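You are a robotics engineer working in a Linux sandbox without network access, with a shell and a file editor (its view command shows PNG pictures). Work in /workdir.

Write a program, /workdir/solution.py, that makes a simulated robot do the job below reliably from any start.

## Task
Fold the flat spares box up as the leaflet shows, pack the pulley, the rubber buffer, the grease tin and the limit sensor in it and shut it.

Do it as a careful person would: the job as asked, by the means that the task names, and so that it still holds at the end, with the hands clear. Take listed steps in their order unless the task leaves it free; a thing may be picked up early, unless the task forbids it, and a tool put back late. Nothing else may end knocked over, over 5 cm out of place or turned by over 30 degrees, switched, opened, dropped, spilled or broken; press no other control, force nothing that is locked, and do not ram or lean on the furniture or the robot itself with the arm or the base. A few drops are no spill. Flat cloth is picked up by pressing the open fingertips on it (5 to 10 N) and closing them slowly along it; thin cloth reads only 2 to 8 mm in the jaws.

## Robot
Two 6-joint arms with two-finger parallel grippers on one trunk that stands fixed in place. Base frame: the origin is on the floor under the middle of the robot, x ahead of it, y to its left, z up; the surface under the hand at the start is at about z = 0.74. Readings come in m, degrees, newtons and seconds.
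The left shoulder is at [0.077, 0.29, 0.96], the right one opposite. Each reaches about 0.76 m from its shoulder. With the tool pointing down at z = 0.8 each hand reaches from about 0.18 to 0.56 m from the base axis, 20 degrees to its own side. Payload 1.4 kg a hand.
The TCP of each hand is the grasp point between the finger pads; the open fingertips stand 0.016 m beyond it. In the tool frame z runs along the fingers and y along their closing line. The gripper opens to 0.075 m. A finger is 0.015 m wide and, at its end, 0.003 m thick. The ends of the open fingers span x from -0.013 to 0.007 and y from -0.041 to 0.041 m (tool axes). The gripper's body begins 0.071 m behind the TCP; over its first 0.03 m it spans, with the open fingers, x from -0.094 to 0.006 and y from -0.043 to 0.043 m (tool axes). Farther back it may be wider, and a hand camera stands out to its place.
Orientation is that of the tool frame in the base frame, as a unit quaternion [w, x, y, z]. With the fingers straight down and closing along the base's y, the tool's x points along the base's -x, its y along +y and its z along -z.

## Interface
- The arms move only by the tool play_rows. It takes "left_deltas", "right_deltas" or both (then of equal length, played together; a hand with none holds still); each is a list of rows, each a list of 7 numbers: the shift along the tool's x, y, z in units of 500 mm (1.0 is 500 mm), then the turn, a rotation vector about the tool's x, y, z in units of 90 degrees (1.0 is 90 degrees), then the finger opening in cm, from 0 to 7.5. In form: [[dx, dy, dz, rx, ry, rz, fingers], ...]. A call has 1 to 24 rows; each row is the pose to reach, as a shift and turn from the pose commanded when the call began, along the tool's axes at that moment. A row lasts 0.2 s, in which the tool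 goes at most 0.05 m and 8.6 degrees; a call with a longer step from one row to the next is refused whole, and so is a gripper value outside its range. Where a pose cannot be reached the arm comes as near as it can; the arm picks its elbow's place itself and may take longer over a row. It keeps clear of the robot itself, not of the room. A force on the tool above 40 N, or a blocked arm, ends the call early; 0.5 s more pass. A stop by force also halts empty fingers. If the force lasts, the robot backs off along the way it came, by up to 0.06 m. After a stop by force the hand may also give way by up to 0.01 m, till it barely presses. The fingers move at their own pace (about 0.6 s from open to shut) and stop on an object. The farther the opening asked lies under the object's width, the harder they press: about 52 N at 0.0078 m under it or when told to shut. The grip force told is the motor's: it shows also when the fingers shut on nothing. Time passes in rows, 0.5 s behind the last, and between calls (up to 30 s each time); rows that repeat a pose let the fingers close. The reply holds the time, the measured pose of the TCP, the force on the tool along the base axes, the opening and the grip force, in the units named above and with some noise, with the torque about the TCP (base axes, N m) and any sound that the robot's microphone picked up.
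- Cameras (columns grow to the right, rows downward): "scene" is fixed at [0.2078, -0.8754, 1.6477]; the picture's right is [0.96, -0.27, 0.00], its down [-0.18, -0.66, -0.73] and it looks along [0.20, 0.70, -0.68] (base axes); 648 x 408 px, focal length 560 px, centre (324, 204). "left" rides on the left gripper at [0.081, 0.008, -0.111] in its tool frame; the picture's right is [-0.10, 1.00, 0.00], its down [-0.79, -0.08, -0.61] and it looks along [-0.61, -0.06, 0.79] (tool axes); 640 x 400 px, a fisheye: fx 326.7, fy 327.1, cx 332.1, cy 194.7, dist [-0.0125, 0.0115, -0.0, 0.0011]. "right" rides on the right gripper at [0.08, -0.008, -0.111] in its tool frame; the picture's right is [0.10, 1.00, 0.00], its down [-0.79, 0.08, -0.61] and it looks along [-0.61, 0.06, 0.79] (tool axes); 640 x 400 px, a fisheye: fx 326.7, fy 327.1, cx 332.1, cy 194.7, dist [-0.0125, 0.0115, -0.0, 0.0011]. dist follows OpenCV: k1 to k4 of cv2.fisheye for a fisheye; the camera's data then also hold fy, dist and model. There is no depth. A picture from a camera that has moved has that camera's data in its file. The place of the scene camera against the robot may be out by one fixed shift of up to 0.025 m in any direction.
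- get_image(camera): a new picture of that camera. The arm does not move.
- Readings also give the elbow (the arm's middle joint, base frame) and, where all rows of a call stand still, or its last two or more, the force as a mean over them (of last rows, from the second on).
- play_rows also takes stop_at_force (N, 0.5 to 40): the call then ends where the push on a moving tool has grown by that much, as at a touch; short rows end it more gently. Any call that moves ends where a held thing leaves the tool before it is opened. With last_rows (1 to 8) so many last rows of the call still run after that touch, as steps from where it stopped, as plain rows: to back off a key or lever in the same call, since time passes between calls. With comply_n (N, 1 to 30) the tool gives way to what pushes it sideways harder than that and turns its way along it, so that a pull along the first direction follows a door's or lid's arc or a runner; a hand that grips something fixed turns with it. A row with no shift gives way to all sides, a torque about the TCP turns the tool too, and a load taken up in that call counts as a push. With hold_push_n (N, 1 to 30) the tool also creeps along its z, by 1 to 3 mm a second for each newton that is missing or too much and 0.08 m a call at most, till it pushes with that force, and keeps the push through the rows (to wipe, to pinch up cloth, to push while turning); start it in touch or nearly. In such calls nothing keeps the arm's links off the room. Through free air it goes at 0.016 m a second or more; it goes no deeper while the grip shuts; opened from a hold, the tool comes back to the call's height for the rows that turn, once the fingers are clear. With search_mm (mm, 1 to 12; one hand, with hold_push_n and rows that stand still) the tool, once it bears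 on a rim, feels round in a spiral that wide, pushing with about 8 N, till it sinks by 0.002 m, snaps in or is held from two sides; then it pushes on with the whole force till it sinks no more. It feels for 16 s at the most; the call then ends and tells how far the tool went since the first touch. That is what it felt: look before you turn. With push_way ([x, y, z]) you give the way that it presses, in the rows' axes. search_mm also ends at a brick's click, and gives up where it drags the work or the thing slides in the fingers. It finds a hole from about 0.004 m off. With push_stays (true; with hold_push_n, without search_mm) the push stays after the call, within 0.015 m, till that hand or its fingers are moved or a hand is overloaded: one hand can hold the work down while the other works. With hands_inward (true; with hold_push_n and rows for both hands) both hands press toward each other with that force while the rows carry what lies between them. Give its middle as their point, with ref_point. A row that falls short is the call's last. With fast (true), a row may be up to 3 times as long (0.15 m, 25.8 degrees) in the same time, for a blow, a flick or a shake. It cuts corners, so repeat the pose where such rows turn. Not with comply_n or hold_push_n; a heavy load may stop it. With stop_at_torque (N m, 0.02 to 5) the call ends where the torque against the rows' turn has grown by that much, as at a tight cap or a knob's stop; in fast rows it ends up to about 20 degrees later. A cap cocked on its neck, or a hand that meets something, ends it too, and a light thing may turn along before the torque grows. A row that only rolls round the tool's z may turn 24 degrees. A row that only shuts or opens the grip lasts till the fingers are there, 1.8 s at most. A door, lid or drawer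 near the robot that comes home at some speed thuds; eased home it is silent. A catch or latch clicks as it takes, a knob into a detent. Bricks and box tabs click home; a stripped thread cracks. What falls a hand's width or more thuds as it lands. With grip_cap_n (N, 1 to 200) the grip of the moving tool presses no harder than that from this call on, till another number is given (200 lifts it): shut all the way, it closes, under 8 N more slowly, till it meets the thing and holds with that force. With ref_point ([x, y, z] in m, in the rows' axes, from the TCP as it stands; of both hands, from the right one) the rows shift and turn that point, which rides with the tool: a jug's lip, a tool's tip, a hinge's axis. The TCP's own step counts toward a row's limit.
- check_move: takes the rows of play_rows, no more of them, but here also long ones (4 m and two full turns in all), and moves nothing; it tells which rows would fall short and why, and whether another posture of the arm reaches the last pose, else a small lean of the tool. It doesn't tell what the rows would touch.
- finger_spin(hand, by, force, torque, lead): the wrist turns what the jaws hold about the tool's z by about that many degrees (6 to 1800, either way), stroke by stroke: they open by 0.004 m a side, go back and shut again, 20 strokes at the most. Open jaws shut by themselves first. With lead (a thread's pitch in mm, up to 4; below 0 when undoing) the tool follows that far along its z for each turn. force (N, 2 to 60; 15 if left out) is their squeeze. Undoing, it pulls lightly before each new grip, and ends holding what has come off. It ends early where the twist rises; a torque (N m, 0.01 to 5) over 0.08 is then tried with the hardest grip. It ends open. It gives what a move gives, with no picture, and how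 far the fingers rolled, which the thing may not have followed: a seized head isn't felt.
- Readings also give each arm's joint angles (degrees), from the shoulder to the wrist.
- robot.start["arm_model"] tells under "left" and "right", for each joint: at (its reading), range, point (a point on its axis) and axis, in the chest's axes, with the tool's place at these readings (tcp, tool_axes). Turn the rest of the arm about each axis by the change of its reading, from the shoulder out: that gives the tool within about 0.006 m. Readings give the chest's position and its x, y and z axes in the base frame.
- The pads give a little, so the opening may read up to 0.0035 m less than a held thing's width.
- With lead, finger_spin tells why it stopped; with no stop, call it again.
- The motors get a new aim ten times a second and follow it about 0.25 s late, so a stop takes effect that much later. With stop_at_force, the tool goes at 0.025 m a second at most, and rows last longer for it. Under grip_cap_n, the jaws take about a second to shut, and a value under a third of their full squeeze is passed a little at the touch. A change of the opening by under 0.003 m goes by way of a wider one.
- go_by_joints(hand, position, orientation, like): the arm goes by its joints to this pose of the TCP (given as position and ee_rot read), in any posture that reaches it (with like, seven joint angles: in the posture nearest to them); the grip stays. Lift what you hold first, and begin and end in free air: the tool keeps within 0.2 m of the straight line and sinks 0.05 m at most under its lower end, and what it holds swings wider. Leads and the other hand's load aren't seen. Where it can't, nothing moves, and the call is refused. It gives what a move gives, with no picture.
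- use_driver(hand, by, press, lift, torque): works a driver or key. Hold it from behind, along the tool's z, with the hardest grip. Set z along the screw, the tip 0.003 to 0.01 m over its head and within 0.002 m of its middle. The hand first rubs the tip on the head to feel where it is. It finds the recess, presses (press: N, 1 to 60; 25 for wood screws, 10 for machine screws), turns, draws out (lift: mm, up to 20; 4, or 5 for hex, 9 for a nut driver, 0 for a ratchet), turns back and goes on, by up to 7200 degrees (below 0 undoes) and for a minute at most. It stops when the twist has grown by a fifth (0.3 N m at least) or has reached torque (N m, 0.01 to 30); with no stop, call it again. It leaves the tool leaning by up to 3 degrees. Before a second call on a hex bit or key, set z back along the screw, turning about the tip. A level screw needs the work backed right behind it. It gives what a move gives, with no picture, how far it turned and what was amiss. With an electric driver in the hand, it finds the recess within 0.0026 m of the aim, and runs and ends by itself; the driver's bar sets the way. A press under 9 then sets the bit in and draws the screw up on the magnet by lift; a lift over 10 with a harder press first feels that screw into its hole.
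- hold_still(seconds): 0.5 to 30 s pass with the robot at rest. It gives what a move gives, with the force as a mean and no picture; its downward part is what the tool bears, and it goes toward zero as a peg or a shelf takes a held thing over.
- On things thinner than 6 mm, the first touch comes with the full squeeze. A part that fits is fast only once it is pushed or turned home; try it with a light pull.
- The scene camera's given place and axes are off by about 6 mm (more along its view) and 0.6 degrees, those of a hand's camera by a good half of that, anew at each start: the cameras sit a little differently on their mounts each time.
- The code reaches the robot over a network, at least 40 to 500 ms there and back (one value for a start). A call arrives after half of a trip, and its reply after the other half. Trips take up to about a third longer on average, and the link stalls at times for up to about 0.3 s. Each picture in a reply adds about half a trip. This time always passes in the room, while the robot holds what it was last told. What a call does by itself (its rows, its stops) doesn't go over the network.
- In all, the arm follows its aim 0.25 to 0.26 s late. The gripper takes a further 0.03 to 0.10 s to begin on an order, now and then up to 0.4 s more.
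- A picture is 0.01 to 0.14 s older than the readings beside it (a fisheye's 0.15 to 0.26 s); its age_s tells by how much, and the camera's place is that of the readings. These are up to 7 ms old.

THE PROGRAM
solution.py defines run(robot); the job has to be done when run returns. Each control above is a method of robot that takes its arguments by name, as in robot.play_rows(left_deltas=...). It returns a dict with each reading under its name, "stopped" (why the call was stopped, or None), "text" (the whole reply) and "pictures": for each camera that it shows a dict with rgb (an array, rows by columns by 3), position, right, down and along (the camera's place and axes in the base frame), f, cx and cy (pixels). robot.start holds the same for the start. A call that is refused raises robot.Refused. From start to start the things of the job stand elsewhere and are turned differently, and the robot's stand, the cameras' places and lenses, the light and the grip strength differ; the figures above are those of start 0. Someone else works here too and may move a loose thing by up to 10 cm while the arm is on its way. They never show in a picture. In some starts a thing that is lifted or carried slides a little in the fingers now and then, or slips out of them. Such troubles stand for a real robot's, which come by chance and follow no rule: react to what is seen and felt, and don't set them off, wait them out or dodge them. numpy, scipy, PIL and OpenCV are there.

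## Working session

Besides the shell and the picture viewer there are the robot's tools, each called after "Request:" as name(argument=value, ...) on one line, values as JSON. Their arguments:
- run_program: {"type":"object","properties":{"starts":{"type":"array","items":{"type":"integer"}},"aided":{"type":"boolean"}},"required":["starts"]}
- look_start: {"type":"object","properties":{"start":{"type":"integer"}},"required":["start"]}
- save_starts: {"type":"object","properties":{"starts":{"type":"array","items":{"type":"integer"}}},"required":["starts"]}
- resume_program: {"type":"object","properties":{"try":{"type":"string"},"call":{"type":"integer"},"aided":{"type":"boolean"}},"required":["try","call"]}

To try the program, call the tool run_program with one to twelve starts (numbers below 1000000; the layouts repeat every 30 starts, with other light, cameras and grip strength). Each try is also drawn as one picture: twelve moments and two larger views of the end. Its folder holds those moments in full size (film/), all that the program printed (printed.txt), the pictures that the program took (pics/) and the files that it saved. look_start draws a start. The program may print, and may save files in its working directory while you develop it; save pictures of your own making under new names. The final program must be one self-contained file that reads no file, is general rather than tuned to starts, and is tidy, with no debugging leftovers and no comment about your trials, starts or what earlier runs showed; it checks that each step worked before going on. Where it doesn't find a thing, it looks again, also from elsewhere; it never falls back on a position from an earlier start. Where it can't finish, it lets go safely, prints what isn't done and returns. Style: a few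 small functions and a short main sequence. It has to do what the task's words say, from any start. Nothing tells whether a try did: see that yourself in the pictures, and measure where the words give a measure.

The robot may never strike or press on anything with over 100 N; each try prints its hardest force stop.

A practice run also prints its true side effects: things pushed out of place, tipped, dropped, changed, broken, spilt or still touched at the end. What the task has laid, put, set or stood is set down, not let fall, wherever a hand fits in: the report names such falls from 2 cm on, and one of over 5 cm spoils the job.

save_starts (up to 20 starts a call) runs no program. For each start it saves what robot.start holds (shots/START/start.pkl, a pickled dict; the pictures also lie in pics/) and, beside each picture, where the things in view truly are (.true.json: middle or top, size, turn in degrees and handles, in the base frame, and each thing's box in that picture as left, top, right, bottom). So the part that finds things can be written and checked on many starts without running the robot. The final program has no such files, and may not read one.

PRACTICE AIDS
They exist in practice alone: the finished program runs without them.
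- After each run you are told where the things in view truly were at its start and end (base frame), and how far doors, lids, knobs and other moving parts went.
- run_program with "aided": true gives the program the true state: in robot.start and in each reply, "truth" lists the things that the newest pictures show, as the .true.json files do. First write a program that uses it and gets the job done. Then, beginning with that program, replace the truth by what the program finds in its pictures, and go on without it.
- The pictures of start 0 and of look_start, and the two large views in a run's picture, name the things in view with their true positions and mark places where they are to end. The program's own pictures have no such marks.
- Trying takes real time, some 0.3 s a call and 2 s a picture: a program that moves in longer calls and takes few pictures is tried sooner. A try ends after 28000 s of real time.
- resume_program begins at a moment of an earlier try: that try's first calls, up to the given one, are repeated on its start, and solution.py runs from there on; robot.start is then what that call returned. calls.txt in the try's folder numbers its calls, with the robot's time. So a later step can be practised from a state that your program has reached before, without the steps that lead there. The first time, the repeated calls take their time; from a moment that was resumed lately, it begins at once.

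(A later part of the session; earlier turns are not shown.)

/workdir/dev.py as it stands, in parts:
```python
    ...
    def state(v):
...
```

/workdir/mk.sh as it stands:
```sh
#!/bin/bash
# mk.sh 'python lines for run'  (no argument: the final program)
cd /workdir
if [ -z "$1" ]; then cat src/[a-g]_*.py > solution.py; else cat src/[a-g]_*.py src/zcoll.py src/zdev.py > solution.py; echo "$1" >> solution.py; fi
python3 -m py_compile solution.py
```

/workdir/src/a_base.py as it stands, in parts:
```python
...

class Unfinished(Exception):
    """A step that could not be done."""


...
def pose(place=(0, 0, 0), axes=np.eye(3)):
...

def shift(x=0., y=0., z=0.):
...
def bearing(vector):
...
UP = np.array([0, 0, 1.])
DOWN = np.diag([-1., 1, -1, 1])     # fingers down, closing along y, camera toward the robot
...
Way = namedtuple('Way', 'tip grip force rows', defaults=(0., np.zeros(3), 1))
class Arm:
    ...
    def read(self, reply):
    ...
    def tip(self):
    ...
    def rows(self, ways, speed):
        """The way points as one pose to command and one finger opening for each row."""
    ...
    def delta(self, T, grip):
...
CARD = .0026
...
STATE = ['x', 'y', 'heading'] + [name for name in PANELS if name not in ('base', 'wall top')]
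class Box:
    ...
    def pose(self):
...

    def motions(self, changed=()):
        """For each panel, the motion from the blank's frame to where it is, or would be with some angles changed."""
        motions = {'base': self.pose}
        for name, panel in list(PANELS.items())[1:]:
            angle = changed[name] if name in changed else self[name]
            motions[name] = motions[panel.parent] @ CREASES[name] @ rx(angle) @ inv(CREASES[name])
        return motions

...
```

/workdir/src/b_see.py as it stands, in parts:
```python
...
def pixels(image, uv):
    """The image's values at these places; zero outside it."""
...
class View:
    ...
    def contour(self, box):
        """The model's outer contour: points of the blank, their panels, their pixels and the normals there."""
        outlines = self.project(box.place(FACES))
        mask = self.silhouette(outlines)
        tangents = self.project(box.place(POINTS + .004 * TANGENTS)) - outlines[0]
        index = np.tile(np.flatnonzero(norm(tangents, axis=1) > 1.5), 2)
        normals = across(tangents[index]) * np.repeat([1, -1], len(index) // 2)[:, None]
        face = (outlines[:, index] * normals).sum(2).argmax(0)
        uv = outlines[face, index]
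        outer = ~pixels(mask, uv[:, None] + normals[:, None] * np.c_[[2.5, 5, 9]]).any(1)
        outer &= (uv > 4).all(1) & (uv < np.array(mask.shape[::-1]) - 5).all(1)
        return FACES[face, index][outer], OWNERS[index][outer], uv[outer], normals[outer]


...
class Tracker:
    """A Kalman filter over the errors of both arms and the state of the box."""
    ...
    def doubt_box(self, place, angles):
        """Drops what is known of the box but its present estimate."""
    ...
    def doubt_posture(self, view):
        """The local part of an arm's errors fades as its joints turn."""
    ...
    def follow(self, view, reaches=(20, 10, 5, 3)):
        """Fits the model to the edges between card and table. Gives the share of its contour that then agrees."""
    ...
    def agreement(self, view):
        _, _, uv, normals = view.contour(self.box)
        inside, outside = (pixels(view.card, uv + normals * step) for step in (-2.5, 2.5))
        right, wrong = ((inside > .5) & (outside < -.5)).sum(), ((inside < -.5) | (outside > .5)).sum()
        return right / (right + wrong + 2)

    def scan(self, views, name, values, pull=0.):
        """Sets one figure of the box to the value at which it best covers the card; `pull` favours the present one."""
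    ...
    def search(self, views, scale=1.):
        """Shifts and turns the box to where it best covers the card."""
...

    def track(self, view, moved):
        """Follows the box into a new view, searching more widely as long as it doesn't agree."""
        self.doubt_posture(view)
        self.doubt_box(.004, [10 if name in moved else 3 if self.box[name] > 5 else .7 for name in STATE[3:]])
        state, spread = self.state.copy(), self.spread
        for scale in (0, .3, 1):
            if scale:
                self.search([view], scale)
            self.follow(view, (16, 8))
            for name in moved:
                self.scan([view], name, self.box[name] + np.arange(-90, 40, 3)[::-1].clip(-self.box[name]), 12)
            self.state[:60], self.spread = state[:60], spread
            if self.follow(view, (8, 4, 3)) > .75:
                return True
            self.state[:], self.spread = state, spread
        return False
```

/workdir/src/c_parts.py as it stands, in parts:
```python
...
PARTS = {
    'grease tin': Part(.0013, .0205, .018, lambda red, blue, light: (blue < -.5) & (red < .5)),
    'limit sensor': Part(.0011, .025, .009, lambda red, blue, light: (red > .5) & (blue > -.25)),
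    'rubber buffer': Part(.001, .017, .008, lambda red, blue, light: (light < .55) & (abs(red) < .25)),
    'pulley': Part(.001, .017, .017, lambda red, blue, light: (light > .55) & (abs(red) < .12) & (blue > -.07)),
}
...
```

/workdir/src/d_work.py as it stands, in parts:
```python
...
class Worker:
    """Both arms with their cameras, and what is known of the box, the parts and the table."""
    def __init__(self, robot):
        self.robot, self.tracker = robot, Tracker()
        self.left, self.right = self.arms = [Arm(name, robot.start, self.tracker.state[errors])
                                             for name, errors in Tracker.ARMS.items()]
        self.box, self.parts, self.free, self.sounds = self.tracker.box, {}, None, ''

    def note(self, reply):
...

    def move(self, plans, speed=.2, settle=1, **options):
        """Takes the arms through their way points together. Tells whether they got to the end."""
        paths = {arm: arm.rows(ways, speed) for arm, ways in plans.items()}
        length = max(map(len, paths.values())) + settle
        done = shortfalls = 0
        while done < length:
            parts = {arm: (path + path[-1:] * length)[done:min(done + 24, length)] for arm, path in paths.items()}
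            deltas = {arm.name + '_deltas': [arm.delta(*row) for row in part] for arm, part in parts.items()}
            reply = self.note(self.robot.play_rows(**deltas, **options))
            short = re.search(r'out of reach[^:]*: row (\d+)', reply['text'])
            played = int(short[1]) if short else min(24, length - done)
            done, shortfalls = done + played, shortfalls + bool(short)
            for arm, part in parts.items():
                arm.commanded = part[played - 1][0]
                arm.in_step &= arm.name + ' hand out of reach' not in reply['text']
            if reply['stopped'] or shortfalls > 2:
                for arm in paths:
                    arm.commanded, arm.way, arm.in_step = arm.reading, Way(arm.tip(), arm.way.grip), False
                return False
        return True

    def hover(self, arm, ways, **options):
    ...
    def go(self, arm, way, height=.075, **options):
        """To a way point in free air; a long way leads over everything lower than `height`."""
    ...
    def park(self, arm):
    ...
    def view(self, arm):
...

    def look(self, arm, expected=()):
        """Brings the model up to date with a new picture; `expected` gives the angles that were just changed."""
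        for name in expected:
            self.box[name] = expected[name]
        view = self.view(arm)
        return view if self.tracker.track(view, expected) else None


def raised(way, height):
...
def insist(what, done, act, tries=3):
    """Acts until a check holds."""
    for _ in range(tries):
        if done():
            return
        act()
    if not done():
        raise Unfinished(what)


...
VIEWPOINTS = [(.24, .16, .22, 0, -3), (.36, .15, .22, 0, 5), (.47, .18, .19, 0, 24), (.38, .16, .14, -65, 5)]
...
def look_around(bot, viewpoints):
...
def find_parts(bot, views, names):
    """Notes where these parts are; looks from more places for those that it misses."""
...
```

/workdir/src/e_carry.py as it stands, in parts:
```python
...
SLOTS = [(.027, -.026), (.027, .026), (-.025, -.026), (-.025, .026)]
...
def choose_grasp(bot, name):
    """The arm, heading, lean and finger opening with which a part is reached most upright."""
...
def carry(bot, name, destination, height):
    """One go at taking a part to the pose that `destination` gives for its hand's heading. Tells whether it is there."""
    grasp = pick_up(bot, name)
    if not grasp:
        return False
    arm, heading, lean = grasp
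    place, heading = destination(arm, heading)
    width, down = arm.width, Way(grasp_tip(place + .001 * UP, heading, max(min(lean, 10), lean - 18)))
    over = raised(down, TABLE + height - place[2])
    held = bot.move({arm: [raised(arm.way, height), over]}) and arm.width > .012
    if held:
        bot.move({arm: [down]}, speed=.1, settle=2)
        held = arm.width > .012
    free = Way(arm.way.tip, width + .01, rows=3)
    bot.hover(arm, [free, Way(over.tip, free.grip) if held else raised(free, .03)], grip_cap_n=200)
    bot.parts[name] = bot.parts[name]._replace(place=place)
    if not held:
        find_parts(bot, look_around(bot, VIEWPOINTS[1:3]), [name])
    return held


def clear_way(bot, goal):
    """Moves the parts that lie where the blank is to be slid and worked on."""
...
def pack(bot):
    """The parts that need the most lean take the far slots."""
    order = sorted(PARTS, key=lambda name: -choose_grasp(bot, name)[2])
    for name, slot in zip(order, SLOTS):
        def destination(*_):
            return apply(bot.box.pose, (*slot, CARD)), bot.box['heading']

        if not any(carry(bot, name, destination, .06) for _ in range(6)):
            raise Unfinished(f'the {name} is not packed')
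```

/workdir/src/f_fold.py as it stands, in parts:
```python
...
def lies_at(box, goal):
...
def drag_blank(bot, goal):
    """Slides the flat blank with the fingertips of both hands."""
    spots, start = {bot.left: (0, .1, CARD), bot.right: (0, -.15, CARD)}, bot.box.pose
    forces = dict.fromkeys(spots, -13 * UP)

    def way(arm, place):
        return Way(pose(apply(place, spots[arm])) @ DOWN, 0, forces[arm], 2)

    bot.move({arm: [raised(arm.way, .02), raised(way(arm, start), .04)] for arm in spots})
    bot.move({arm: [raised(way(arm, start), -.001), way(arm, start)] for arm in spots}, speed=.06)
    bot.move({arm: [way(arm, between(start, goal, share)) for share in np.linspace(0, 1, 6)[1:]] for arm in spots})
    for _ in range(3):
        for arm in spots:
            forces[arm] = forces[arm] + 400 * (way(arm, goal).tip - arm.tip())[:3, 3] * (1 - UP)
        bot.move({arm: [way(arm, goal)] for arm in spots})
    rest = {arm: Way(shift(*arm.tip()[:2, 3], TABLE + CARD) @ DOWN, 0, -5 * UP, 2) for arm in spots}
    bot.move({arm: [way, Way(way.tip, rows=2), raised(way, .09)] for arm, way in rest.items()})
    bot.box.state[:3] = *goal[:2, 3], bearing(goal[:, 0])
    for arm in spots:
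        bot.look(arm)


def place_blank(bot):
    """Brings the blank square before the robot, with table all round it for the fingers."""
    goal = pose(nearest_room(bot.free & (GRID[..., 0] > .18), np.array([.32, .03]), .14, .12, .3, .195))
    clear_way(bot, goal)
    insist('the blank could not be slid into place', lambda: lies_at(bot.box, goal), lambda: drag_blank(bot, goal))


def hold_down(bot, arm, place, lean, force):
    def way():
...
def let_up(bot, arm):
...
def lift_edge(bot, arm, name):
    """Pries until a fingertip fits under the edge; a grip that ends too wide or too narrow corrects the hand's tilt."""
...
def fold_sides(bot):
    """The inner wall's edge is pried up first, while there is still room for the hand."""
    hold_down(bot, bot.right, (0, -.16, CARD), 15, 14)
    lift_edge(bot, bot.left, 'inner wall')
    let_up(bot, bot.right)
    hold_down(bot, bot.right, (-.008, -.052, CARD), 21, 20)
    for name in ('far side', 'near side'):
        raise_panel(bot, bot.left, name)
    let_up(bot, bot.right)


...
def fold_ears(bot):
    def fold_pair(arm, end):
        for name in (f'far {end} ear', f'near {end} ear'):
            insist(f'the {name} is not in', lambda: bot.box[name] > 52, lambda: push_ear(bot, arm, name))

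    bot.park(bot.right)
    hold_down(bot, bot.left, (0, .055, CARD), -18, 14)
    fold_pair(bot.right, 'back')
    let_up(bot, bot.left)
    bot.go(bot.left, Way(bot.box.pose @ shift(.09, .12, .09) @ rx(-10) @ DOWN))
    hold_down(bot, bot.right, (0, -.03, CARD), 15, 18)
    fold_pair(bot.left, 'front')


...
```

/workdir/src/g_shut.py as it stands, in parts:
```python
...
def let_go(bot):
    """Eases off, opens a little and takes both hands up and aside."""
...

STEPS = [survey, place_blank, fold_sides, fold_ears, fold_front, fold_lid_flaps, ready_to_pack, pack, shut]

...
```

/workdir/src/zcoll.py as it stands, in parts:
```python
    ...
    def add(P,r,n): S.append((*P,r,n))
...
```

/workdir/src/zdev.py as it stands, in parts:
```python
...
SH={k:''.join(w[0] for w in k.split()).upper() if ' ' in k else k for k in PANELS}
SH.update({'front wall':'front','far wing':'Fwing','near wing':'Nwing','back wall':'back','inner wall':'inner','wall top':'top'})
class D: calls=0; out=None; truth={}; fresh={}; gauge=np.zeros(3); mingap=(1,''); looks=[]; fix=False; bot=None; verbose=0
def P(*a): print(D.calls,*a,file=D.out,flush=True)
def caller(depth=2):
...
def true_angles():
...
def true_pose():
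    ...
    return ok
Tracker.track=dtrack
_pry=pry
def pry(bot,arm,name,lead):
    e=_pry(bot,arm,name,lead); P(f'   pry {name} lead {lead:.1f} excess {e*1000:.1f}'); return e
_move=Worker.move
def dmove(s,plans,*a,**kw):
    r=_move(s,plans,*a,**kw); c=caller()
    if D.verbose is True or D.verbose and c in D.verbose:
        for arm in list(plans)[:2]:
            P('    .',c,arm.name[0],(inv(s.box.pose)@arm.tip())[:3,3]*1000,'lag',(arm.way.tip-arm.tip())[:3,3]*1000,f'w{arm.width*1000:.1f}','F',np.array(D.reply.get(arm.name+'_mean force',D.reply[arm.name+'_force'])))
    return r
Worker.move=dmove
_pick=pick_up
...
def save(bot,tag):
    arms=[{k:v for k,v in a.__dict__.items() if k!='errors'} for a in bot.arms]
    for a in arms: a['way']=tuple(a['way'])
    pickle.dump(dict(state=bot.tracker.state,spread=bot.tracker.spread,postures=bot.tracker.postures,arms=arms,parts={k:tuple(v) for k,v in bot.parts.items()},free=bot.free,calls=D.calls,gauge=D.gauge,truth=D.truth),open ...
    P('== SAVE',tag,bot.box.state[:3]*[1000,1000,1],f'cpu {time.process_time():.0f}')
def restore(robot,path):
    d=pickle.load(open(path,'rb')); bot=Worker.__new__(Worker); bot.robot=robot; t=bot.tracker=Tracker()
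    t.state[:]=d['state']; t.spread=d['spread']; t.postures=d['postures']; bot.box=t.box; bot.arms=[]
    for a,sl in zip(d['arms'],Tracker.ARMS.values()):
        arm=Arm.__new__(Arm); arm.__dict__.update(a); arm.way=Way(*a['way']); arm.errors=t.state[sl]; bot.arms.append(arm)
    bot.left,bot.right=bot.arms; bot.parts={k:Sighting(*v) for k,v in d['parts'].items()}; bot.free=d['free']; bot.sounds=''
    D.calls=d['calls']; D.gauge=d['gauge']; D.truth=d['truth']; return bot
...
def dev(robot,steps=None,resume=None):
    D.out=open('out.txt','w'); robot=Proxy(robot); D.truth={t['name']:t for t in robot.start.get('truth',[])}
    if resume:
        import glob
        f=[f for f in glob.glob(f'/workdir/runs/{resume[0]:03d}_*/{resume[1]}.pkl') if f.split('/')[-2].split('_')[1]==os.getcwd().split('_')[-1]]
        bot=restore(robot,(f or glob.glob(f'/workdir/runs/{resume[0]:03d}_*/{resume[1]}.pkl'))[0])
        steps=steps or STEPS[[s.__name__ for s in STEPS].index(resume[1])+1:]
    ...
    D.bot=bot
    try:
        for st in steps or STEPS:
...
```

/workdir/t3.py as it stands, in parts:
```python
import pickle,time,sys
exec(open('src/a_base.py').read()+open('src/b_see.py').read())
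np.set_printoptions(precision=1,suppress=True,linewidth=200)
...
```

View /workdir/runs/055_start26/film.png

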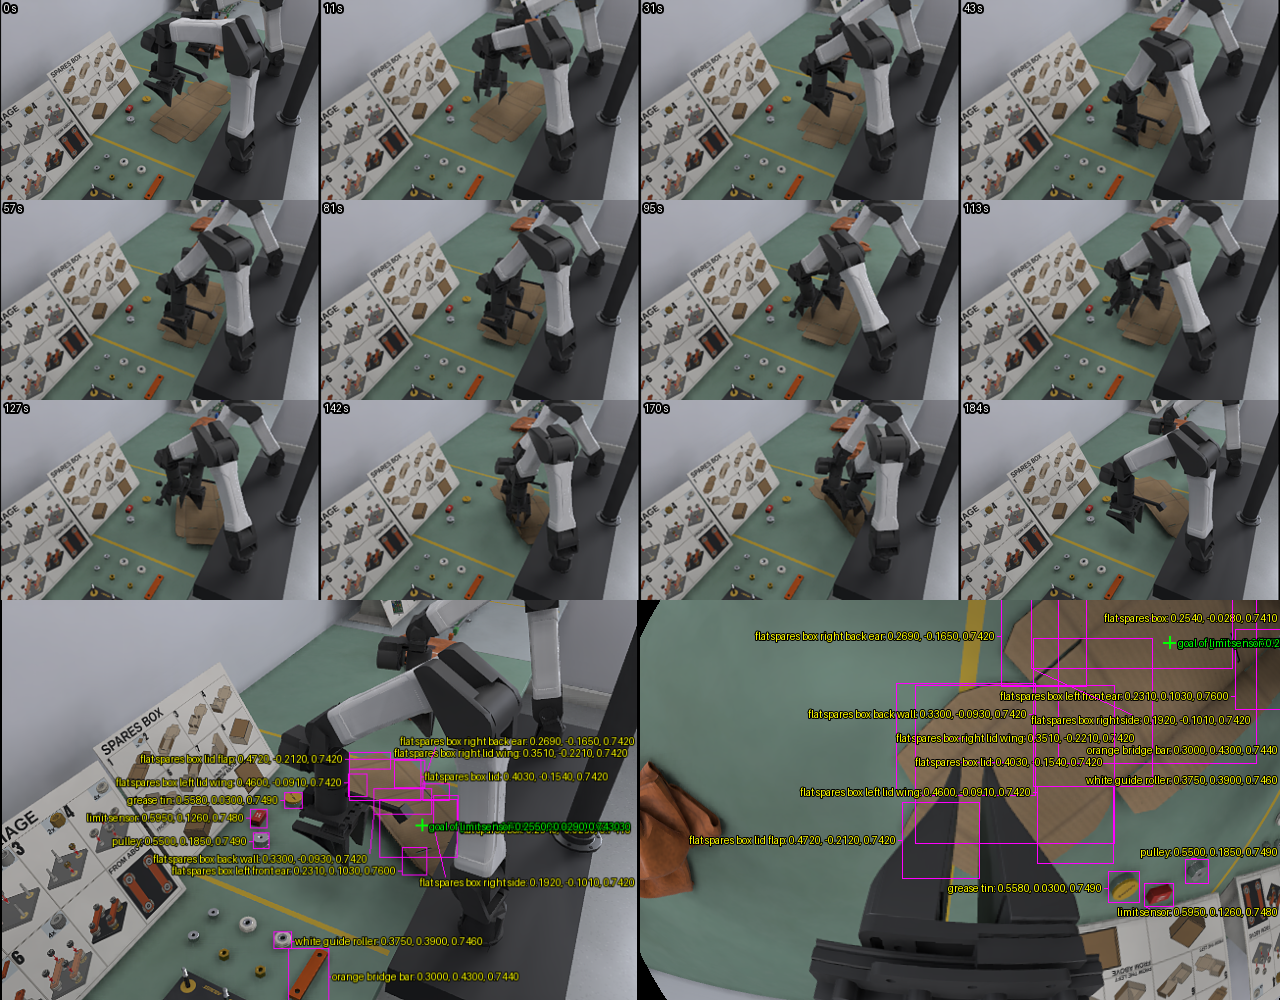

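```bash
cd /workdir && ls runs/055_start26; sed -n 40,66p runs/055_start26/calls.txt | cut -c1-260; cat seq.py | sed -n 1,140p
```

```text
calls.txt
film
film.png
free.png
looks.pkl
out.txt
pics
place_blank.pkl
printed.txt
solution.py
start.pkl
survey.pkl
views.pkl
40 77.6 s play_rows
41 77.9 s get_image
42 81.2 s play_rows
43 85.1 s play_rows
44 85.4 s get_image
45 86.9 s play_rows
46 88.7 s play_rows
47 94.9 s play_rows
48 96.8 s play_rows
49 99.9 s play_rows
50 100.2 s get_image
51 101.8 s play_rows
52 103.6 s play_rows
53 106.7 s play_rows
54 108.9 s play_rows
55 111.9 s play_rows
56 112.9 s go_by_joints
57 113.2 s get_image
58 115.0 s play_rows
59 117.1 s play_rows
60 120.1 s play_rows
61 121.9 s play_rows
62 124.3 s play_rows
63 126.6 s play_rows
64 126.9 s get_image
65 129.6 s play_rows
66 129.9 s get_image
from dev import *
HOME=shift(.35,.03,TABLE)
Z=np.array([0,0,1.])
def up(way,dz): return Way(shift(z=dz)@way.tip,way.grip)
def upright(T,height):
    "the same place and heading with the fingers straight down, at this height over the table"
    v=np.cross(T[:3,2],-Z); a=np.arcsin(min(1,norm(v)))
    return pose((T[0,3],T[1,3],TABLE+height),rotation(v/(norm(v)+1e-9)*a)@T[:3,:3])
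def lift_off(b,arms,dz=.06):
    b.move({a:[Way(a.way.tip,a.way.grip,rows=2),up(a.way,dz)] for a in arms})
def go(b,arm,way,height=.08,**kw):
    "over everything to a way point"
    T=arm.way.tip; ways=[]
    if norm((T-way.tip)[:2,3])>.04:
        if T[2,3]<TABLE+height-.005: ways.append(Way(pose((*T[:2,3],TABLE+height),T[:3,:3]),arm.way.grip))
        if way.tip[2,3]<TABLE+height-.005: ways.append(Way(pose((*way.tip[:2,3],TABLE+height),way.tip[:3,:3]),way.grip))
    b.hover(arm,ways+[way],**kw)
def park(b,arm):
    s=1 if arm is b.left else -1
    go(b,arm,Way(shift(.32,s*.24,.86)@DOWN,arm.way.grip))
def drag(b):
    box=b.box; spots={b.left:(0,.10,CARD),b.right:(0,-.15,CARD)}
    def tip(T,a): return pose(apply(T,spots[a]))@DOWN
    b.move({a:[Way(shift(z=.04)@tip(box.pose,a))] for a in spots},settle=1)
    b.move({a:[Way(shift(z=-.001)@tip(box.pose,a)),Way(tip(box.pose,a),0,-13*Z,2)] for a in spots},speed=.06,settle=1)
    F={a:-13*Z for a in spots}
    b.move({a:[Way(tip(between(box.pose,HOME,s),a),0,F[a],2) for s in np.linspace(0,1,6)[1:]] for a in spots},speed=1,settle=1)
    for i in range(3):
        for a in spots: F[a]=F[a]+400*(tip(HOME,a)-a.tip())[:3,3]*[1,1,0]
        b.move({a:[Way(tip(HOME,a),0,F[a],2)] for a in spots},settle=1)
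    b.move({a:[Way(pose(a.tip()[:3,3]*[1,1,0]+(TABLE+CARD)*Z)@DOWN,0,-5*Z,2)] for a in spots})
    lift_off(b,spots); b.look(); b.say('dragged')
def hold(b,arm,place,lean,force=20):
    T=b.box.pose@shift(*place,CARD)@lean@DOWN
    go(b,arm,Way(T@shift(z=-.07)))
    b.move({arm:[Way(T@shift(z=-.02))]})
    b.move({arm:[Way(shift(z=-.001)@T),Way(shift(z=-.001)@T),Way(T,0,-force*Z,3)]},speed=.06,settle=1); b.look(); b.say('hold',arm)
def unhold(b,arm):
    T=arm.way.tip
    b.move({arm:[Way(T,rows=2),Way(T@shift(z=-.07))]})
def brace(holder,ways,share=.7):
    "the holder's way points that push back against these"
    w=holder.way
    return [Way(w.tip,w.grip,w.force*Z-share*k.force*[1,1,0],k.rows) for k in ways]
def both(b,arm,ways,**kw):
    other=b.left if arm is b.right else b.right
    return b.move({arm:ways,other:brace(other,ways)},**kw)
def moment(angle,width): return width*np.interp(angle,[0,20,90,150],[0,.65,.8,.95])
def pry(b,arm,name,along,turn,lead=5.5,roll=0,cap=10,press=17,top=30,gap=.008,inside=.020):
    H=b.box.crease(name)@shift(x=along); L=PANELS[name][3]
    w=min(.075,L+gap+inside)
    def way(z=0,force=0,grip=w,rows=1):
        return Way(H@shift(0,L+gap,-CARD/2+z)@rx(-lead)@shift(y=-w/2)@ry(roll)@rz(turn)@DOWN,grip,-force*Z,rows)
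    go(b,arm,way(.03),grip_cap_n=cap)
    b.move({arm:[way(0),way(0,press,rows=2)]},speed=.06,settle=1)
    b.move({arm:[way(0,press,0)]},settle=2)
    w=arm.width; now=inv(H)@arm.tip(); tag=f'pry {name} lead {lead:.1f} w-L={1000*(w-L):.1f} y={1000*(now[1,3]+w/2-L):.1f} tilt={np.degrees(np.arcsin(-now[1,2])):.1f} Fz={arm.force[2]:.0f}'
    excess=w-L
    if -.008<excess<.012:
        pivot=H@shift(0,L-w-.001,CARD/2); start=H@shift(0,L-w/2,0)@rx(-np.degrees(CARD/w))@ry(roll)@rz(turn)@DOWN
        b.move({arm:[Way(pivot@rx(a)@inv(pivot)@start,0,-(press-4)*Z) for a in np.linspace(0,top,6)[1:]]},settle=1)
    b.say(tag+f' then w-L={1000*(arm.width-L):.1f}')
    T=arm.way.tip; w=min(.075,arm.width+.014)
    b.move({arm:[Way(T,w,arm.way.force*.7),Way(T,w,rows=2),Way(H@shift(0,L/2,.05)@ry(roll)@rz(turn)@DOWN,w)]},grip_cap_n=200); b.look()
    return excess
def sweep(b,arm,name,along,turn,roll=0,top=168,width=.146,w=.055,trace=False):
    H=b.box.crease(name)@shift(x=along); L=PANELS[name][3]; a0=b.box.angles[name]
    bite=np.clip(L*sin(a0),.003,.011)
    def at(y,z,lead,F=(0,0,0),rows=1): return Way(H@shift(0,y,z)@rx(-lead)@shift(y=-w/2)@ry(roll)@rz(turn)@DOWN,w,H[:3,:3]@F,rows)
    def way(a,back=0,dz=0,push=1):
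        radial=np.array([0,cos(a),sin(a)]); tangent=np.array([0,-sin(a),cos(a)])
        F=tangent*moment(a,width)/L*np.clip((a-a0)/15,0,1)-radial*np.interp(a,[20,50,80],[6,4,0])
        return at(L*cos(a)+.0013*sin(a)+back,L*sin(a)-np.interp(a,[a0,60],[bite,.012])+dz,np.interp(a,[60,120],[8,3]),F*push)
    b.hover(arm,[way(a0,.007,.035,0)])
    both(b,arm,[way(a0,.007,-.001,0),way(a0,0,-.001,0),way(a0,0,-.001)._replace(rows=2)],speed=.06,settle=1); b.say('in',arm)
    if trace:
        for a in np.linspace(a0,90,11)[1:]: both(b,arm,[way(a)],settle=1); b.say(f'{a:.0f}',arm)
    else: both(b,arm,[way(a) for a in np.linspace(a0,90,11)[1:]],settle=1); b.say('90',arm)
    if top<120:
        both(b,arm,[way(a) for a in (97,top-6)],settle=2); b.say('top',arm)
        both(b,arm,[way(a,push=0) for a in (90,70)]+[way(55,.006,.03,0)]); b.look(); b.say('off'); return
    y,z=-.6*L,.52*L; push=moment(140,width)/L*.9
    ways=[at(-.3*L,.66*L,4,(0,-push*1.3,-1),2)]
    for i in range(3):
        both(b,arm,ways+[at(y,z,3,(0,-push,-3),2)],settle=1); ways=[]
        lag=apply(inv(H)@arm.tip(),(0,0,0))[1]+w/2-y; b.say(f'over {lag*1000:.0f}',arm)
        push+=np.clip(300*lag,-3,3)
        if lag<.004: break
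    both(b,arm,[at(y,z,3,(0,-push,-3),2),at(y,-y*np.tan(np.radians(180-top))+.0013,3,(0,-push*.6,-9),4)],settle=2); b.say('top',arm)
    both(b,arm,[at(y,z,3,rows=3),at(0,.7*L,5,rows=2),at(.012,L+.02,5)]); b.look(); b.say('off')
def lift_edge(b,arm,name,along,turn,lead=4.4,**kw):
    for i in range(6):
        if b.box.angles[name]+(b.box.angles['wall top'] if name=='inner wall' else 0)>(11 if name=='inner wall' else 7.5): return True
        lead+=np.clip(160*(pry(b,arm,name,along,turn,lead,**kw)+.0025),-2,2)
def raise_panel(b,arm,name,along,turn,top=168,roll=0,width=.146,w=.055,**kw):
    for i in range(2):
        if b.box.angles[name]<60 and lift_edge(b,arm,name,along,turn,roll=roll,**kw): sweep(b,arm,name,along,turn,top=top,roll=roll,width=width,w=w)
def ear(b,arm,name,top=135):
    assert b.box.angles[PANELS[name][0]]>60
    sx=1 if 'far' in name else -1; sy=1 if 'front' in name else -1
    P=b.box.pose; side=PANELS[name][0]; a0=b.box.angles[side]
    R=P[:3,:3]@(rx(-10*sy)@rz(20*sy)@DOWN)[:3,:3]
    r=.036
    def way(a,back=0,dz=0,push=1):
        H=P@folded({**b.box.angles,side:np.interp(a,[30,110],[a0,88])})[side]@CREASES[name]
        p=apply(H@rx(a),(sx*.002,r,-.0013-.005-back)); n=(H@rx(a))[:3,2]
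        return Way(pose(p+dz*Z,R),0,n*push*np.clip(a/20,0,1))
    go(b,arm,way(0,.018,.05,0))
    b.move({arm:[way(0,.018,0,0)]+[way(a) for a in np.linspace(0,top,11)]},speed=.1,settle=2); b.say('ear top',arm)
    b.move({arm:[way(a,push=0) for a in np.linspace(top,90,4)[1:]]+[way(90,.004,.05,0)]},speed=.1); b.look(); b.say('off')

def wall_edge(f,d):
    C=rx(f)@shift(y=.0471)@rx(d/2)@shift(y=.0069)@rx(d/2)
    return apply(C,(0,.0458,-.0013)),C[:3,2]
def raise_wall(b,arm,w=.025):
    H=b.box.crease('front wall'); d0=b.box.angles['wall top']+b.box.angles['inner wall']; f0=b.box.angles['front wall']
    bite=np.clip(wall_edge(f0,d0)[0][2],.003,.011)
    def way(f,d,back=0,dz=0,push=1):
        E,n=wall_edge(f,d); s=max(f+d,70)
        F=n*np.interp(d-d0,[0,25],[0,2.4])-np.array([0,cos(f+d),sin(f+d)])*np.interp(f+d,[40,100,130],[4,2,0])
        return Way(H@pose(E-bite*np.array([0,cos(s),sin(s)])+[0,back,dz])@rx(-np.interp(f+d,[60,150],[20,8]))@shift(y=-w/2)@DOWN,w,H[:3,:3]@F*push)
    go(b,arm,way(f0,d0,.012,.04,0))
    both(b,arm,[way(f0,d0,.012,-.001,0),way(f0,d0,0,-.001,0),way(f0,d0,0,-.001)._replace(rows=2)],speed=.06,settle=1); b.say('in',arm)
    both(b,arm,[way(f,d) for f,d in ((f0+1,d0+8),(3,32),(5,45),(7,60),(10,75),(15,90))],speed=.1,settle=1); b.say('curl',arm)
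    both(b,arm,[way(f,d) for f,d in ((25,100),(40,102),(55,100))],speed=.1,settle=1); b.say('up',arm)
    both(b,arm,[way(f,d,push=0) for f,d in ((50,80),(40,60),(30,45))]+[way(25,40,.01,.03,0)]); b.look(); b.say('off')
def pinch_side(b,arm,name,y=-.05):
    sx=1 if 'far' in name else -1
    def way(out,z,w,press=0): return Way(b.box.pose@shift(sx*(.0715+out),y,z)@ry(-2*sx)@rx(22)@rz(90)@DOWN,w,-press*Z)
    go(b,arm,way(.006,.075,.045),height=.075)
    b.move({arm:[way(.006,.022,.045)]},speed=.1,settle=1)
    b.move({arm:[way(0,.022,0)._replace(rows=3)]},settle=2,grip_cap_n=25); b.say('side',arm)
    return [way(.003,.022,.04)._replace(rows=2),way(.003,.075,.04)]
def roll_wall(b,arm,along=0):
    H=b.box.crease('front wall')@shift(x=along); d0=b.box.angles['wall top']+b.box.angles['inner wall']; f0=b.box.angles['front wall']
    def way(f,d,lean,w=None,back=0,dz=0,push=1,rows=1):
        E,n=wall_edge(f,d); s=max(f+d,75)
        A=E-.011*np.array([0,cos(s),sin(s)])+np.array([0,np.interp(f+d,[120,180],[.003,0])+back,dz])
        if w is None: w=(.0013-A[1])/cos(lean)
        F=n*np.interp(f+d,[50,80,120,160,200,230],[0,1.2,1.5,2.8,2.8,0])*push
```

```bash
cd /workdir && python3 - <<'E'
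p='src/b_see.py'; s=open(p).read()
s=s.replace("""        _, _, uv, normals = view.contour(self.box)
        inside,""","""        _, _, uv, normals = view.contour(self.box)
        if not len(uv):
            return 0
        inside,""")
s=s.replace("""        outer = ~pixels(mask,""","""        if not len(uv):
            return uv, uv, uv, uv
        outer = ~pixels(mask,""")
open(p,'w').write(s)
p='src/zdev.py'; s=open(p).read()
s=s.replace("""            b=D.bot
""","""            b=D.bot
            if n=='play_rows': D.last=(caller(),rep)
""")
old=s[s.index("def dmove"):s.index("Worker.move=dmove")]
new='''def dmove(s,plans,*a,**kw):
    r=_move(s,plans,*a,**kw); c=caller(); Bi=inv(s.box.pose)
    print(D.calls,c,*[f"| {arm.name[0].upper() if arm in plans else arm.name[0]} {(Bi@arm.tip())[:3,3]*1000} lag{Bi[:3,:3]@(arm.way.tip-arm.tip())[:3,3]*1000} w{arm.width*1000:.1f} F{Bi[:3,:3]@np.array(D.reply.get(arm.name+'_mean force',D.reply[arm.name+'_force']))} want{-Bi[:3,:3]@arm.way.force}" for arm in s.arms],file=D.det,flush=True)
    return r
'''
s=s.replace(old,new)
s=s.replace("D.out=open('out.txt','w');","D.out=open('out.txt','w'); D.det=open('det.txt','w');")
s=s.replace("def P(*a): print(D.calls,*a,file=D.out,flush=True)","def P(*a): print(D.calls,*a,file=D.out,flush=True); print(D.calls,*a,file=D.det,flush=True)")
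open(p,'w').write(s)
E
cat > /tmp/x.py <<'E'
def test(bot):
    hold_down(bot, bot.right, (-.008, -.052, CARD), 21, 20)
    w=Way(bot.box.pose@shift(0,.1,CARD)@DOWN)
    bot.go(bot.left,raised(w,.03))
    bot.move({bot.left:[w,w._replace(force=-25*UP,rows=3)]},speed=.06,settle=2)
    P(D.reply['text'])
    bot.move({bot.left:[w._replace(force=-60*UP,rows=6)]},speed=.06,settle=2)
    P(D.reply['text'])
    P(bot.robot.hold_still(seconds=1)['text'])
    bot.move({bot.left:[raised(w,.03)]},speed=.06,settle=2)
    bot.move({bot.right:[bot.right.way]},speed=.06,settle=2)
def run(robot): dev(robot,steps=[test],resume=(55,'place_blank'))
E
./mk.sh "$(cat /tmp/x.py)"
```

```text
(no output)
```

Request:
resume_program(try="055_start26", call=21, aided=true)

```text
start 26: the program ran to its end; ended at 56 s after 13 calls; force stops 1, the hardest at 44 N; side effects: none; picture: runs/056_start26/film.png
truly, at the start (base frame, m): flat spares box middle [0.351, 0.028, 0.741], turned 170.0 degrees; pulley middle [0.55, 0.185, 0.749], turned 179.0 degrees; flat spares box inside top [0.351, 0.027, 0.743], turned 170.0 degrees; rubber buffer middle [0.567, -0.119, 0.749], turned -114.0 degrees; grease tin middle [0.558, 0.03, 0.749], turned -34.0 degrees; limit sensor middle [0.595, 0.126, 0.748], turned 98.0 degrees; flat spares box back wall middle [0.333, -0.07, 0.741], turned to -0.0 degrees (shut 90.0, open 0.0); flat spares box lid middle [0.316, -0.164, 0.741], turned to 0.0 degrees (shut 90.0, open 0.0); flat spares box right lid wing middle [0.232, -0.152, 0.741], turned to 0.0 degrees (shut 90.0, open 0.0); flat spares box right back ear middle [0.24, -0.053, 0.741], turned to 0.0 degrees (shut 90.0, open 0.0); flat spares box left lid wing middle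 [0.399, -0.182, 0.741], turned to 0.0 degrees (shut 90.0, open 0.0); flat spares box left back ear middle [0.427, -0.086, 0.741], turned to 0.0 degrees (shut 90.0, open 0.0); flat spares box inner wall middle [0.378, 0.18, 0.741], turned to 0.0 degrees (shut 90.0, open 0.0); flat spares box wall top middle [0.373, 0.154, 0.741], turned to -0.0 degrees (shut 90.0, open 0.0); flat spares box right front ear middle [0.276, 0.146, 0.741], turned to -0.0 degrees (shut 90.0, open 0.0); flat spares box lid flap middle [0.3, -0.253, 0.741], turned to 0.0 degrees (shut 90.0, open 0.0)
truly, at the end (base frame, m): flat spares box middle [0.323, 0.039, 0.741], turned -178.0 degrees; pulley middle [0.55, 0.185, 0.749], turned 179.0 degrees; flat spares box inside top [0.323, 0.037, 0.743], turned -178.0 degrees; rubber buffer middle [0.567, -0.119, 0.749], turned -114.0 degrees; grease tin middle [0.558, 0.03, 0.749], turned -34.0 degrees; limit sensor middle [0.595, 0.126, 0.748], turned 98.0 degrees; flat spares box lid flap middle [0.335, -0.247, 0.742], turned to 0.4 degrees (shut 90.0, open 0.0); flat spares box lid middle [0.331, -0.157, 0.742], turned to -0.0 degrees (shut 90.0, open 0.0); flat spares box inner wall middle [0.316, 0.192, 0.742], turned to -0.0 degrees (shut 90.0, open 0.0); flat spares box wall top middle [0.317, 0.166, 0.742], turned to 1.2 degrees (shut 90.0, open 0.0); flat spares box right lid wing middle [0.246, -0.163, 0.742], turned to 0.6 degrees (shut 90.0, open 0.0); flat spares box front wall middle [0.319, 0.139, 0.742], turned to 0.0 degrees (shut 90.0, open 0.0); flat spares box left lid wing middle [0.416, -0.156, 0.742], turned to 0.3 degrees (shut 90.0, open 0.0); flat spares box right front ear middle [0.224, 0.137, 0.742], turned to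 0.2 degrees (shut 90.0, open 0.0); flat spares box left front ear middle [0.413, 0.145, 0.742], turned to 0.2 degrees (shut 90.0, open 0.0); white guide roller middle [0.375, 0.39, 0.746], turned -90.0 degrees
truly, parts that move: flat spares box back wall turns from 90 (shut) to 0 (open) degrees: -0 at the start, -0.1 to 0.1 on the way, 0 at the end; flat spares box lid turns from 90 (shut) to 0 (open) degrees: 0 at the start, -0.1 to 0.1 on the way, -0 at the end; flat spares box right lid wing turns from 90 (shut) to 0 (open) degrees: 0 at the start, 0 to 0.6 on the way, 0.6 at the end; flat spares box right back ear turns from 90 (shut) to 0 (open) degrees: 0 at the start, 0 to 0.1 on the way, 0.1 at the end; flat spares box left lid wing turns from 90 (shut) to 0 (open) degrees: 0 at the start, 0 to 0.3 on the way, 0.3 at the end; flat spares box left back ear turns from 90 (shut) to 0 (open) degrees: 0 at the start, 0 to 0.1 on the way, 0.1 at the end; flat spares box inner wall turns from 90 (shut) to 0 (open) degrees: 0 at the start, 0 to 0 on the way, -0 at the end; flat spares box wall top turns from 90 (shut) to 0 (open) degrees: -0 at the start, -0 to 1.3 on the way, 1.2 at the end
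```

```bash
cd /workdir; grep -v "joint\|elbow\|chest\|rot\|torque" runs/056*/det.txt | cut -c1-200
```

```text
22 hold_down | l [-14 104 92] lag[-3 -0 1] w0.0 F[1 -1 -4] want[0 0 0] | R [-9 -76 69] lag[1 -1 -1] w0.0 F[-1 -1 3] want[0 0 0]
23 hold_down r 0.99 d[3 -0 0]   
24 hold_down | l [-11 103 92] lag[-3 -0 1] w0.0 F[1 -1 -2] want[0 0 0] | R [-10 -57 -1] lag[2 5 4] w0.0 F[1 -1 21] want[0 0 20]
25 test | L [0 101 33] lag[-0 -1 0] w0.0 F[-3 1 2] want[0 0 0] | r [-10 -57 -1] lag[2 5 4] w0.0 F[2 -0 21] want[0 0 20]
26 test | L [-3 104 -1] lag[3 -4 4] w0.0 F[1 -1 26] want[0 0 25] | r [-10 -57 -1] lag[2 5 4] w0.0 F[1 0 20] want[0 0 20]
26 t: 41.4
left_position: [0.3114, 0.1444, 0.7573]
left_force: [0.2, -0.5, 25.7]
left_mean force: [0.65, -0.96, 25.57]
left_grip_width: 0.0
left_grip_force: 40.7
right_position: [0.312, -0.0237, 0.7582]
right_force: [1.5, -0.7, 19.7]
right_mean force: [0.94, 0.27, 19.96]
right_grip_width: 0.0
right_grip_force: 40.6
27   ! test stopped in row 5 (left hand): the force on the tool passed its limit at 44 N (the readings are from after the stop); the commanded pose is now the measured one
27 test | L [-3 103 -0] lag[0 0 0] w0.9 F[1 0 16] want[0 0 0] | r [-10 -55 2] lag[2 3 1] w0.0 F[-2 -0 5] want[0 0 20]
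27 t: 43.2
left_position: [0.3116, 0.1431, 0.7585]
left_force: [0.5, 0.2, 16.0]
left_grip_width: 0.0009
left_grip_force: 3.4
right_position: [0.3117, -0.0218, 0.761]
right_force: [-2.3, -0.5, 5.1]
right_grip_width: 0.0
right_grip_force: 40.5
stops so far: 1, the hardest at 44 N
stopped in row 5 (left hand): the force on the tool passed its limit at 44 N (the readings are from after the stop); the commanded pose is now the measured one
28 t: 44.9
left_position: [0.3115, 0.143, 0.7586]
left_force: [1.8, -0.1, 17.9]
left_mean force: [1.36, -0.35, 16.31]
left_grip_width: 0.0009
left_grip_force: 4.0
right_position: [0.3116, -0.0216, 0.7612]
right_force: [-0.9, -1.0, 4.9]
right_mean force: [-0.62, -0.66, 4.82]
right_grip_width: 0.0
right_grip_force: 40.3
stops so far: 1, the hardest at 44 N
29 test | L [-3 103 27] lag[3 -3 6] w0.0 F[0 -0 -3] want[0 0 0] | r [-10 -54 2] lag[2 2 1] w0.0 F[-0 -0 5] want[0 0 20]
30 test | l [-3 103 27] lag[3 -3 5] w0.0 F[0 -0 -4] want[0 0 0] | R [-10 -54 2] lag[2 2 1] w0.0 F[-0 -1 5] want[0 0 20]
30 == SAVE test [327 30 2] cpu 1
30 DONE
31 let_go | L [-2 102 86] lag[2 -2 6] w9.3 F[1 -1 -5] want[0 0 0] | R [-7 -39 81] lag[-1 -13 -19] w10.1 F[-1 1 -4] want[0 0 0]
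32 let_go | L [-3 212 116] lag[2 -2 4] w9.3 F[6 -0 -2] want[0 0 0] | r [-8 -39 81] lag[0 -13 -19] w10.1 F[0 -0 -4] want[0 0 0]
33   ! resync left
34 let_go | l [0 210 119] lag[-2 -0 1] w9.3 F[1 0 -3] want[0 0 0] | R [-13 -262 110] lag[-2 -8 10] w10.1 F[6 1 -1] want[0 0 0]
```

```bash
cd /workdir && python3 - <<'E'
def sub(p,*pairs):
    s=open(p).read()
    for a,b in zip(pairs[::2],pairs[1::2]):
        assert s.count(a)==1,(p,a,s.count(a))
        s=s.replace(a,b)
    open(p,'w').write(s)
import inspect
open('ed.py','w').write('''def sub(p,*pairs):
    p='/workdir/src/'+p; s=open(p).read()
    for a,b in zip(pairs[::2],pairs[1::2]):
        assert s.count(a)==1,(p,a,s.count(a))
        s=s.replace(a,b)
    open(p,'w').write(s)
def fn(p,name,new):
    """replace a top-level function or a method (Class.name)"""
    import ast
    p='/workdir/src/'+p; s=open(p).read(); body=ast.parse(s).body
    for part in name.split('.'):
        node=[n for n in body if getattr(n,'name',None)==part][0]; body=node.body
    L=s.split('\\n'); a=min([node.lineno]+[d.lineno for d in node.decorator_list])-1; b=node.end_lineno
    if not new:
        while b<len(L) and not L[b].strip(): b+=1
    L[a:b]=new.strip('\\n').split('\\n') if new else []
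    open(p,'w').write('\\n'.join(L))
''')
from ed import *
sub('a_base.py','''class Unfinished(Exception):
    """A step that could not be done."""''','''class Mishap(Exception):
    """Something went otherwise than planned."""''')
import glob
for p in glob.glob('src/*.py'):
    s=open(p).read().replace('Unfinished','Mishap'); open(p,'w').write(s)
fn('d_work.py','Worker.move','''
    def move(self, plans, speed=.2, settle=1, **options):
        """Takes the arms through their way points together."""
        paths = {arm: arm.rows(ways, speed) for arm, ways in plans.items()}
        length = max(map(len, paths.values())) + settle
        done = shortfalls = 0
        while done < length:
            parts = {arm: (path + path[-1:] * length)[done:min(done + 24, length)] for arm, path in paths.items()}
            deltas = {arm.name + '_deltas': [arm.delta(*row) for row in part] for arm, part in parts.items()}
            reply = self.note(self.robot.play_rows(**deltas, **options))
            short = re.search(r'out of reach[^:]*: row (\\d+)', reply['text'])
            played = int(short[1]) if short else min(24, length - done)
            done, shortfalls = done + played, shortfalls + bool(short)
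            for arm, part in parts.items():
                arm.commanded = part[played - 1][0]
                arm.in_step &= arm.name + ' hand out of reach' not in reply['text']
            if reply['stopped'] or shortfalls > 2:
                for arm in self.arms:
                    arm.commanded, arm.way, arm.in_step = arm.reading, Way(arm.tip(), arm.way.grip), False
                raise Mishap('a move was stopped')
''')
fn('d_work.py','Worker.look','''
    def look(self, arm, expected=()):
        """Brings the model up to date with a new picture; `expected` gives the angles that were just changed."""
        for name in expected:
            self.box[name] = expected[name]
        if not self.tracker.track(self.view(arm), expected) or not self.box.lies_at(self.station, .03):
            raise Mishap('the box is not where it should be')
''')
sub('d_work.py',"self.box, self.parts, self.free, self.sounds = self.tracker.box, {}, None, ''",
"self.box, self.parts, self.packed, self.sounds = self.tracker.box, {}, set(), ''\n        self.free = self.station = None      # the free table, and where the box was last put")
sub('a_base.py','''    def motions(self''','''    def lies_at(self, place, within):
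        off = inv(place) @ self.pose
        return norm(off[:2, 3]) < within and abs(bearing(off[:, 0])) < 400 * within

    def motions(self''')
fn('f_fold.py','lies_at','')
sub('f_fold.py',"{bot.left: (0, .1, CARD), bot.right: (0, -.15, CARD)}","{bot.left: (0, .04, CARD), bot.right: (0, -.18, CARD)}",
"""    bot.box.state[:3] = *goal[:2, 3], bearing(goal[:, 0])
    for arm in spots:""","""    bot.box.state[:3], bot.station = (*goal[:2, 3], bearing(goal[:, 0])), goal
    for arm in spots:""",
"""settle=2)
    bot.box.state[:3] = *goal[:2, 3], bearing(goal[:, 0])
""","""settle=2)
    bot.box.state[:3], bot.station = (*goal[:2, 3], bearing(goal[:, 0])), goal
""",
"""    clear_way(bot, goal)
    insist('the blank could not be slid into place', lambda: lies_at(bot.box, goal), lambda: drag_blank(bot, goal))""",
"""    clear_way(bot, goal)
    insist('the blank could not be slid into place', lambda: bot.box.lies_at(goal, .011), lambda: drag_blank(bot, goal))
    bot.station = goal""",
"""    hold_down(bot, bot.right, (0, -.16, CARD), 15, 14)
    lift_edge(bot, bot.left, 'inner wall')
    let_up(bot, bot.right)
""","""    place_blank(bot)
    if bot.box['inner wall'] < 5.5:
        hold_down(bot, bot.right, (0, -.16, CARD), 15, 14)
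        lift_edge(bot, bot.left, 'inner wall')
        let_up(bot, bot.right)
""",
"""    bot.park(bot.right)
    hold_down(bot, bot.left, (0, .055, CARD), -18, 14)""","""    place_blank(bot)
    bot.park(bot.right)
    hold_down(bot, bot.left, (0, .055, CARD), -18, 14)""")
sub('e_carry.py',"""    held = bot.move({arm: [raised(arm.way, height), over]}) and arm.width > .012
""","""    bot.move({arm: [raised(arm.way, height), over]})
    held = arm.width > .012
""",
"""    order = sorted(PARTS, key=lambda name: -choose_grasp(bot, name)[2])
    for name, slot in zip(order, SLOTS):""","""    order = sorted(set(PARTS) - bot.packed, key=lambda name: -choose_grasp(bot, name)[2])
    for name, slot in zip(order, SLOTS[len(bot.packed):]):""",
"""            raise Mishap(f'the {name} is not packed')""","""            raise Mishap(f'the {name} is not packed')
        bot.packed.add(name)""")
sub('b_see.py','''    def track(self''','''    def recover(self, views):
        """Finds the box again after it may have been moved or bent. Tells whether the views then agree."""
        start, tries = self.box.state.copy(), []
        for turn in (0, -30, 30):
            self.box.state[:] = start
            self.box['heading'] += turn
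            tries.append((self.search(views), *self.box.state[:3]))
        self.box.state[:3] = max(tries)[1:]
        for _ in range(2):
            for name in STATE[3:]:
                self.scan(views, name, np.arange(0, 96, 5.), 6)
            self.search(views, .2)
        self.doubt_box(.01, [8 if self.box[name] > 3 else 3 for name in STATE[3:]])
        for view in views:
            self.doubt_posture(view)
            self.follow(view, (12, 6, 3))
        return np.median([self.agreement(view) for view in views]) > .75

    def track(self''')
fn('g_shut.py','run','''
def start_over(bot):
    """Lets go and looks how things stand."""
    let_go(bot)
    if bot.free is not None:
        views = look_around(bot, VIEWPOINTS[:3])
        if not bot.tracker.recover(views):
            raise Mishap('the box was lost from sight')
        bot.station = bot.box.pose
        find_parts(bot, views, set(PARTS) - bot.packed)


def carry_out(bot, step):
    """Each step goes by the state that it finds, so after a mishap it is begun anew. Gives the last mishap, if all tries fail."""
    for attempt in range(6):
        try:
            if attempt:
                start_over(bot)
            return step(bot)
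        except (Mishap, bot.robot.Refused) as mishap:
            trouble = mishap
    return trouble


def run(robot):
    bot = Worker(robot)
    for number, step in enumerate(STEPS):
        trouble = carry_out(bot, step)
        if trouble:
            print(f'Stopped: {trouble}. Not done:', ', '.join(left.__name__.replace('_', ' ') for left in STEPS[number:]))
            break
    let_go(bot)
''')
sub('g_shut.py',"[survey, place_blank, fold_sides","[survey, fold_sides")
sub('zdev.py',"""            st(bot)
""","""            for attempt in range(D.tries):
                try:
                    if attempt: start_over(bot)
                    st(bot); break
                except (Mishap,robot.Refused) as e:
                    P('MISHAP',e)
                    if attempt==D.tries-1: raise
""","class D: calls=0;","class D: tries=2; calls=0;",
"free=bot.free,calls","free=bot.free,station=bot.station,packed=bot.packed,calls","bot.sounds=''","bot.sounds=''; bot.station=d['station']; bot.packed=d['packed']",
"Tracker.track=dtrack","""Tracker.track=dtrack
_recover=Tracker.recover
def drecover(s,views):
    before=s.state.copy(); spread=s.spread.copy(); ok=_recover(s,views); D.fresh=D.truth; tr=true_angles(); b=s.box; tp=true_pose()
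    P('recover',ok,[round(float(s.agreement(v)),2) for v in views],' '.join(f"{SH[k]}={b[k]:.0f}({tr[k]:.0f})" for k in tr if abs(tr[k]-b[k])>4),tp is not None and (b.state[:3]-tp-D.gauge)*[1000,1000,1])
    if D.fix:
        for k in tr:
            if abs(tr[k]-b[k])>9: b[k]=tr[k]
    return ok
Tracker.recover=drecover""")
E
./mk.sh 'def run(robot): D.fix=True; dev(robot)'
```

```text
(no output)
```

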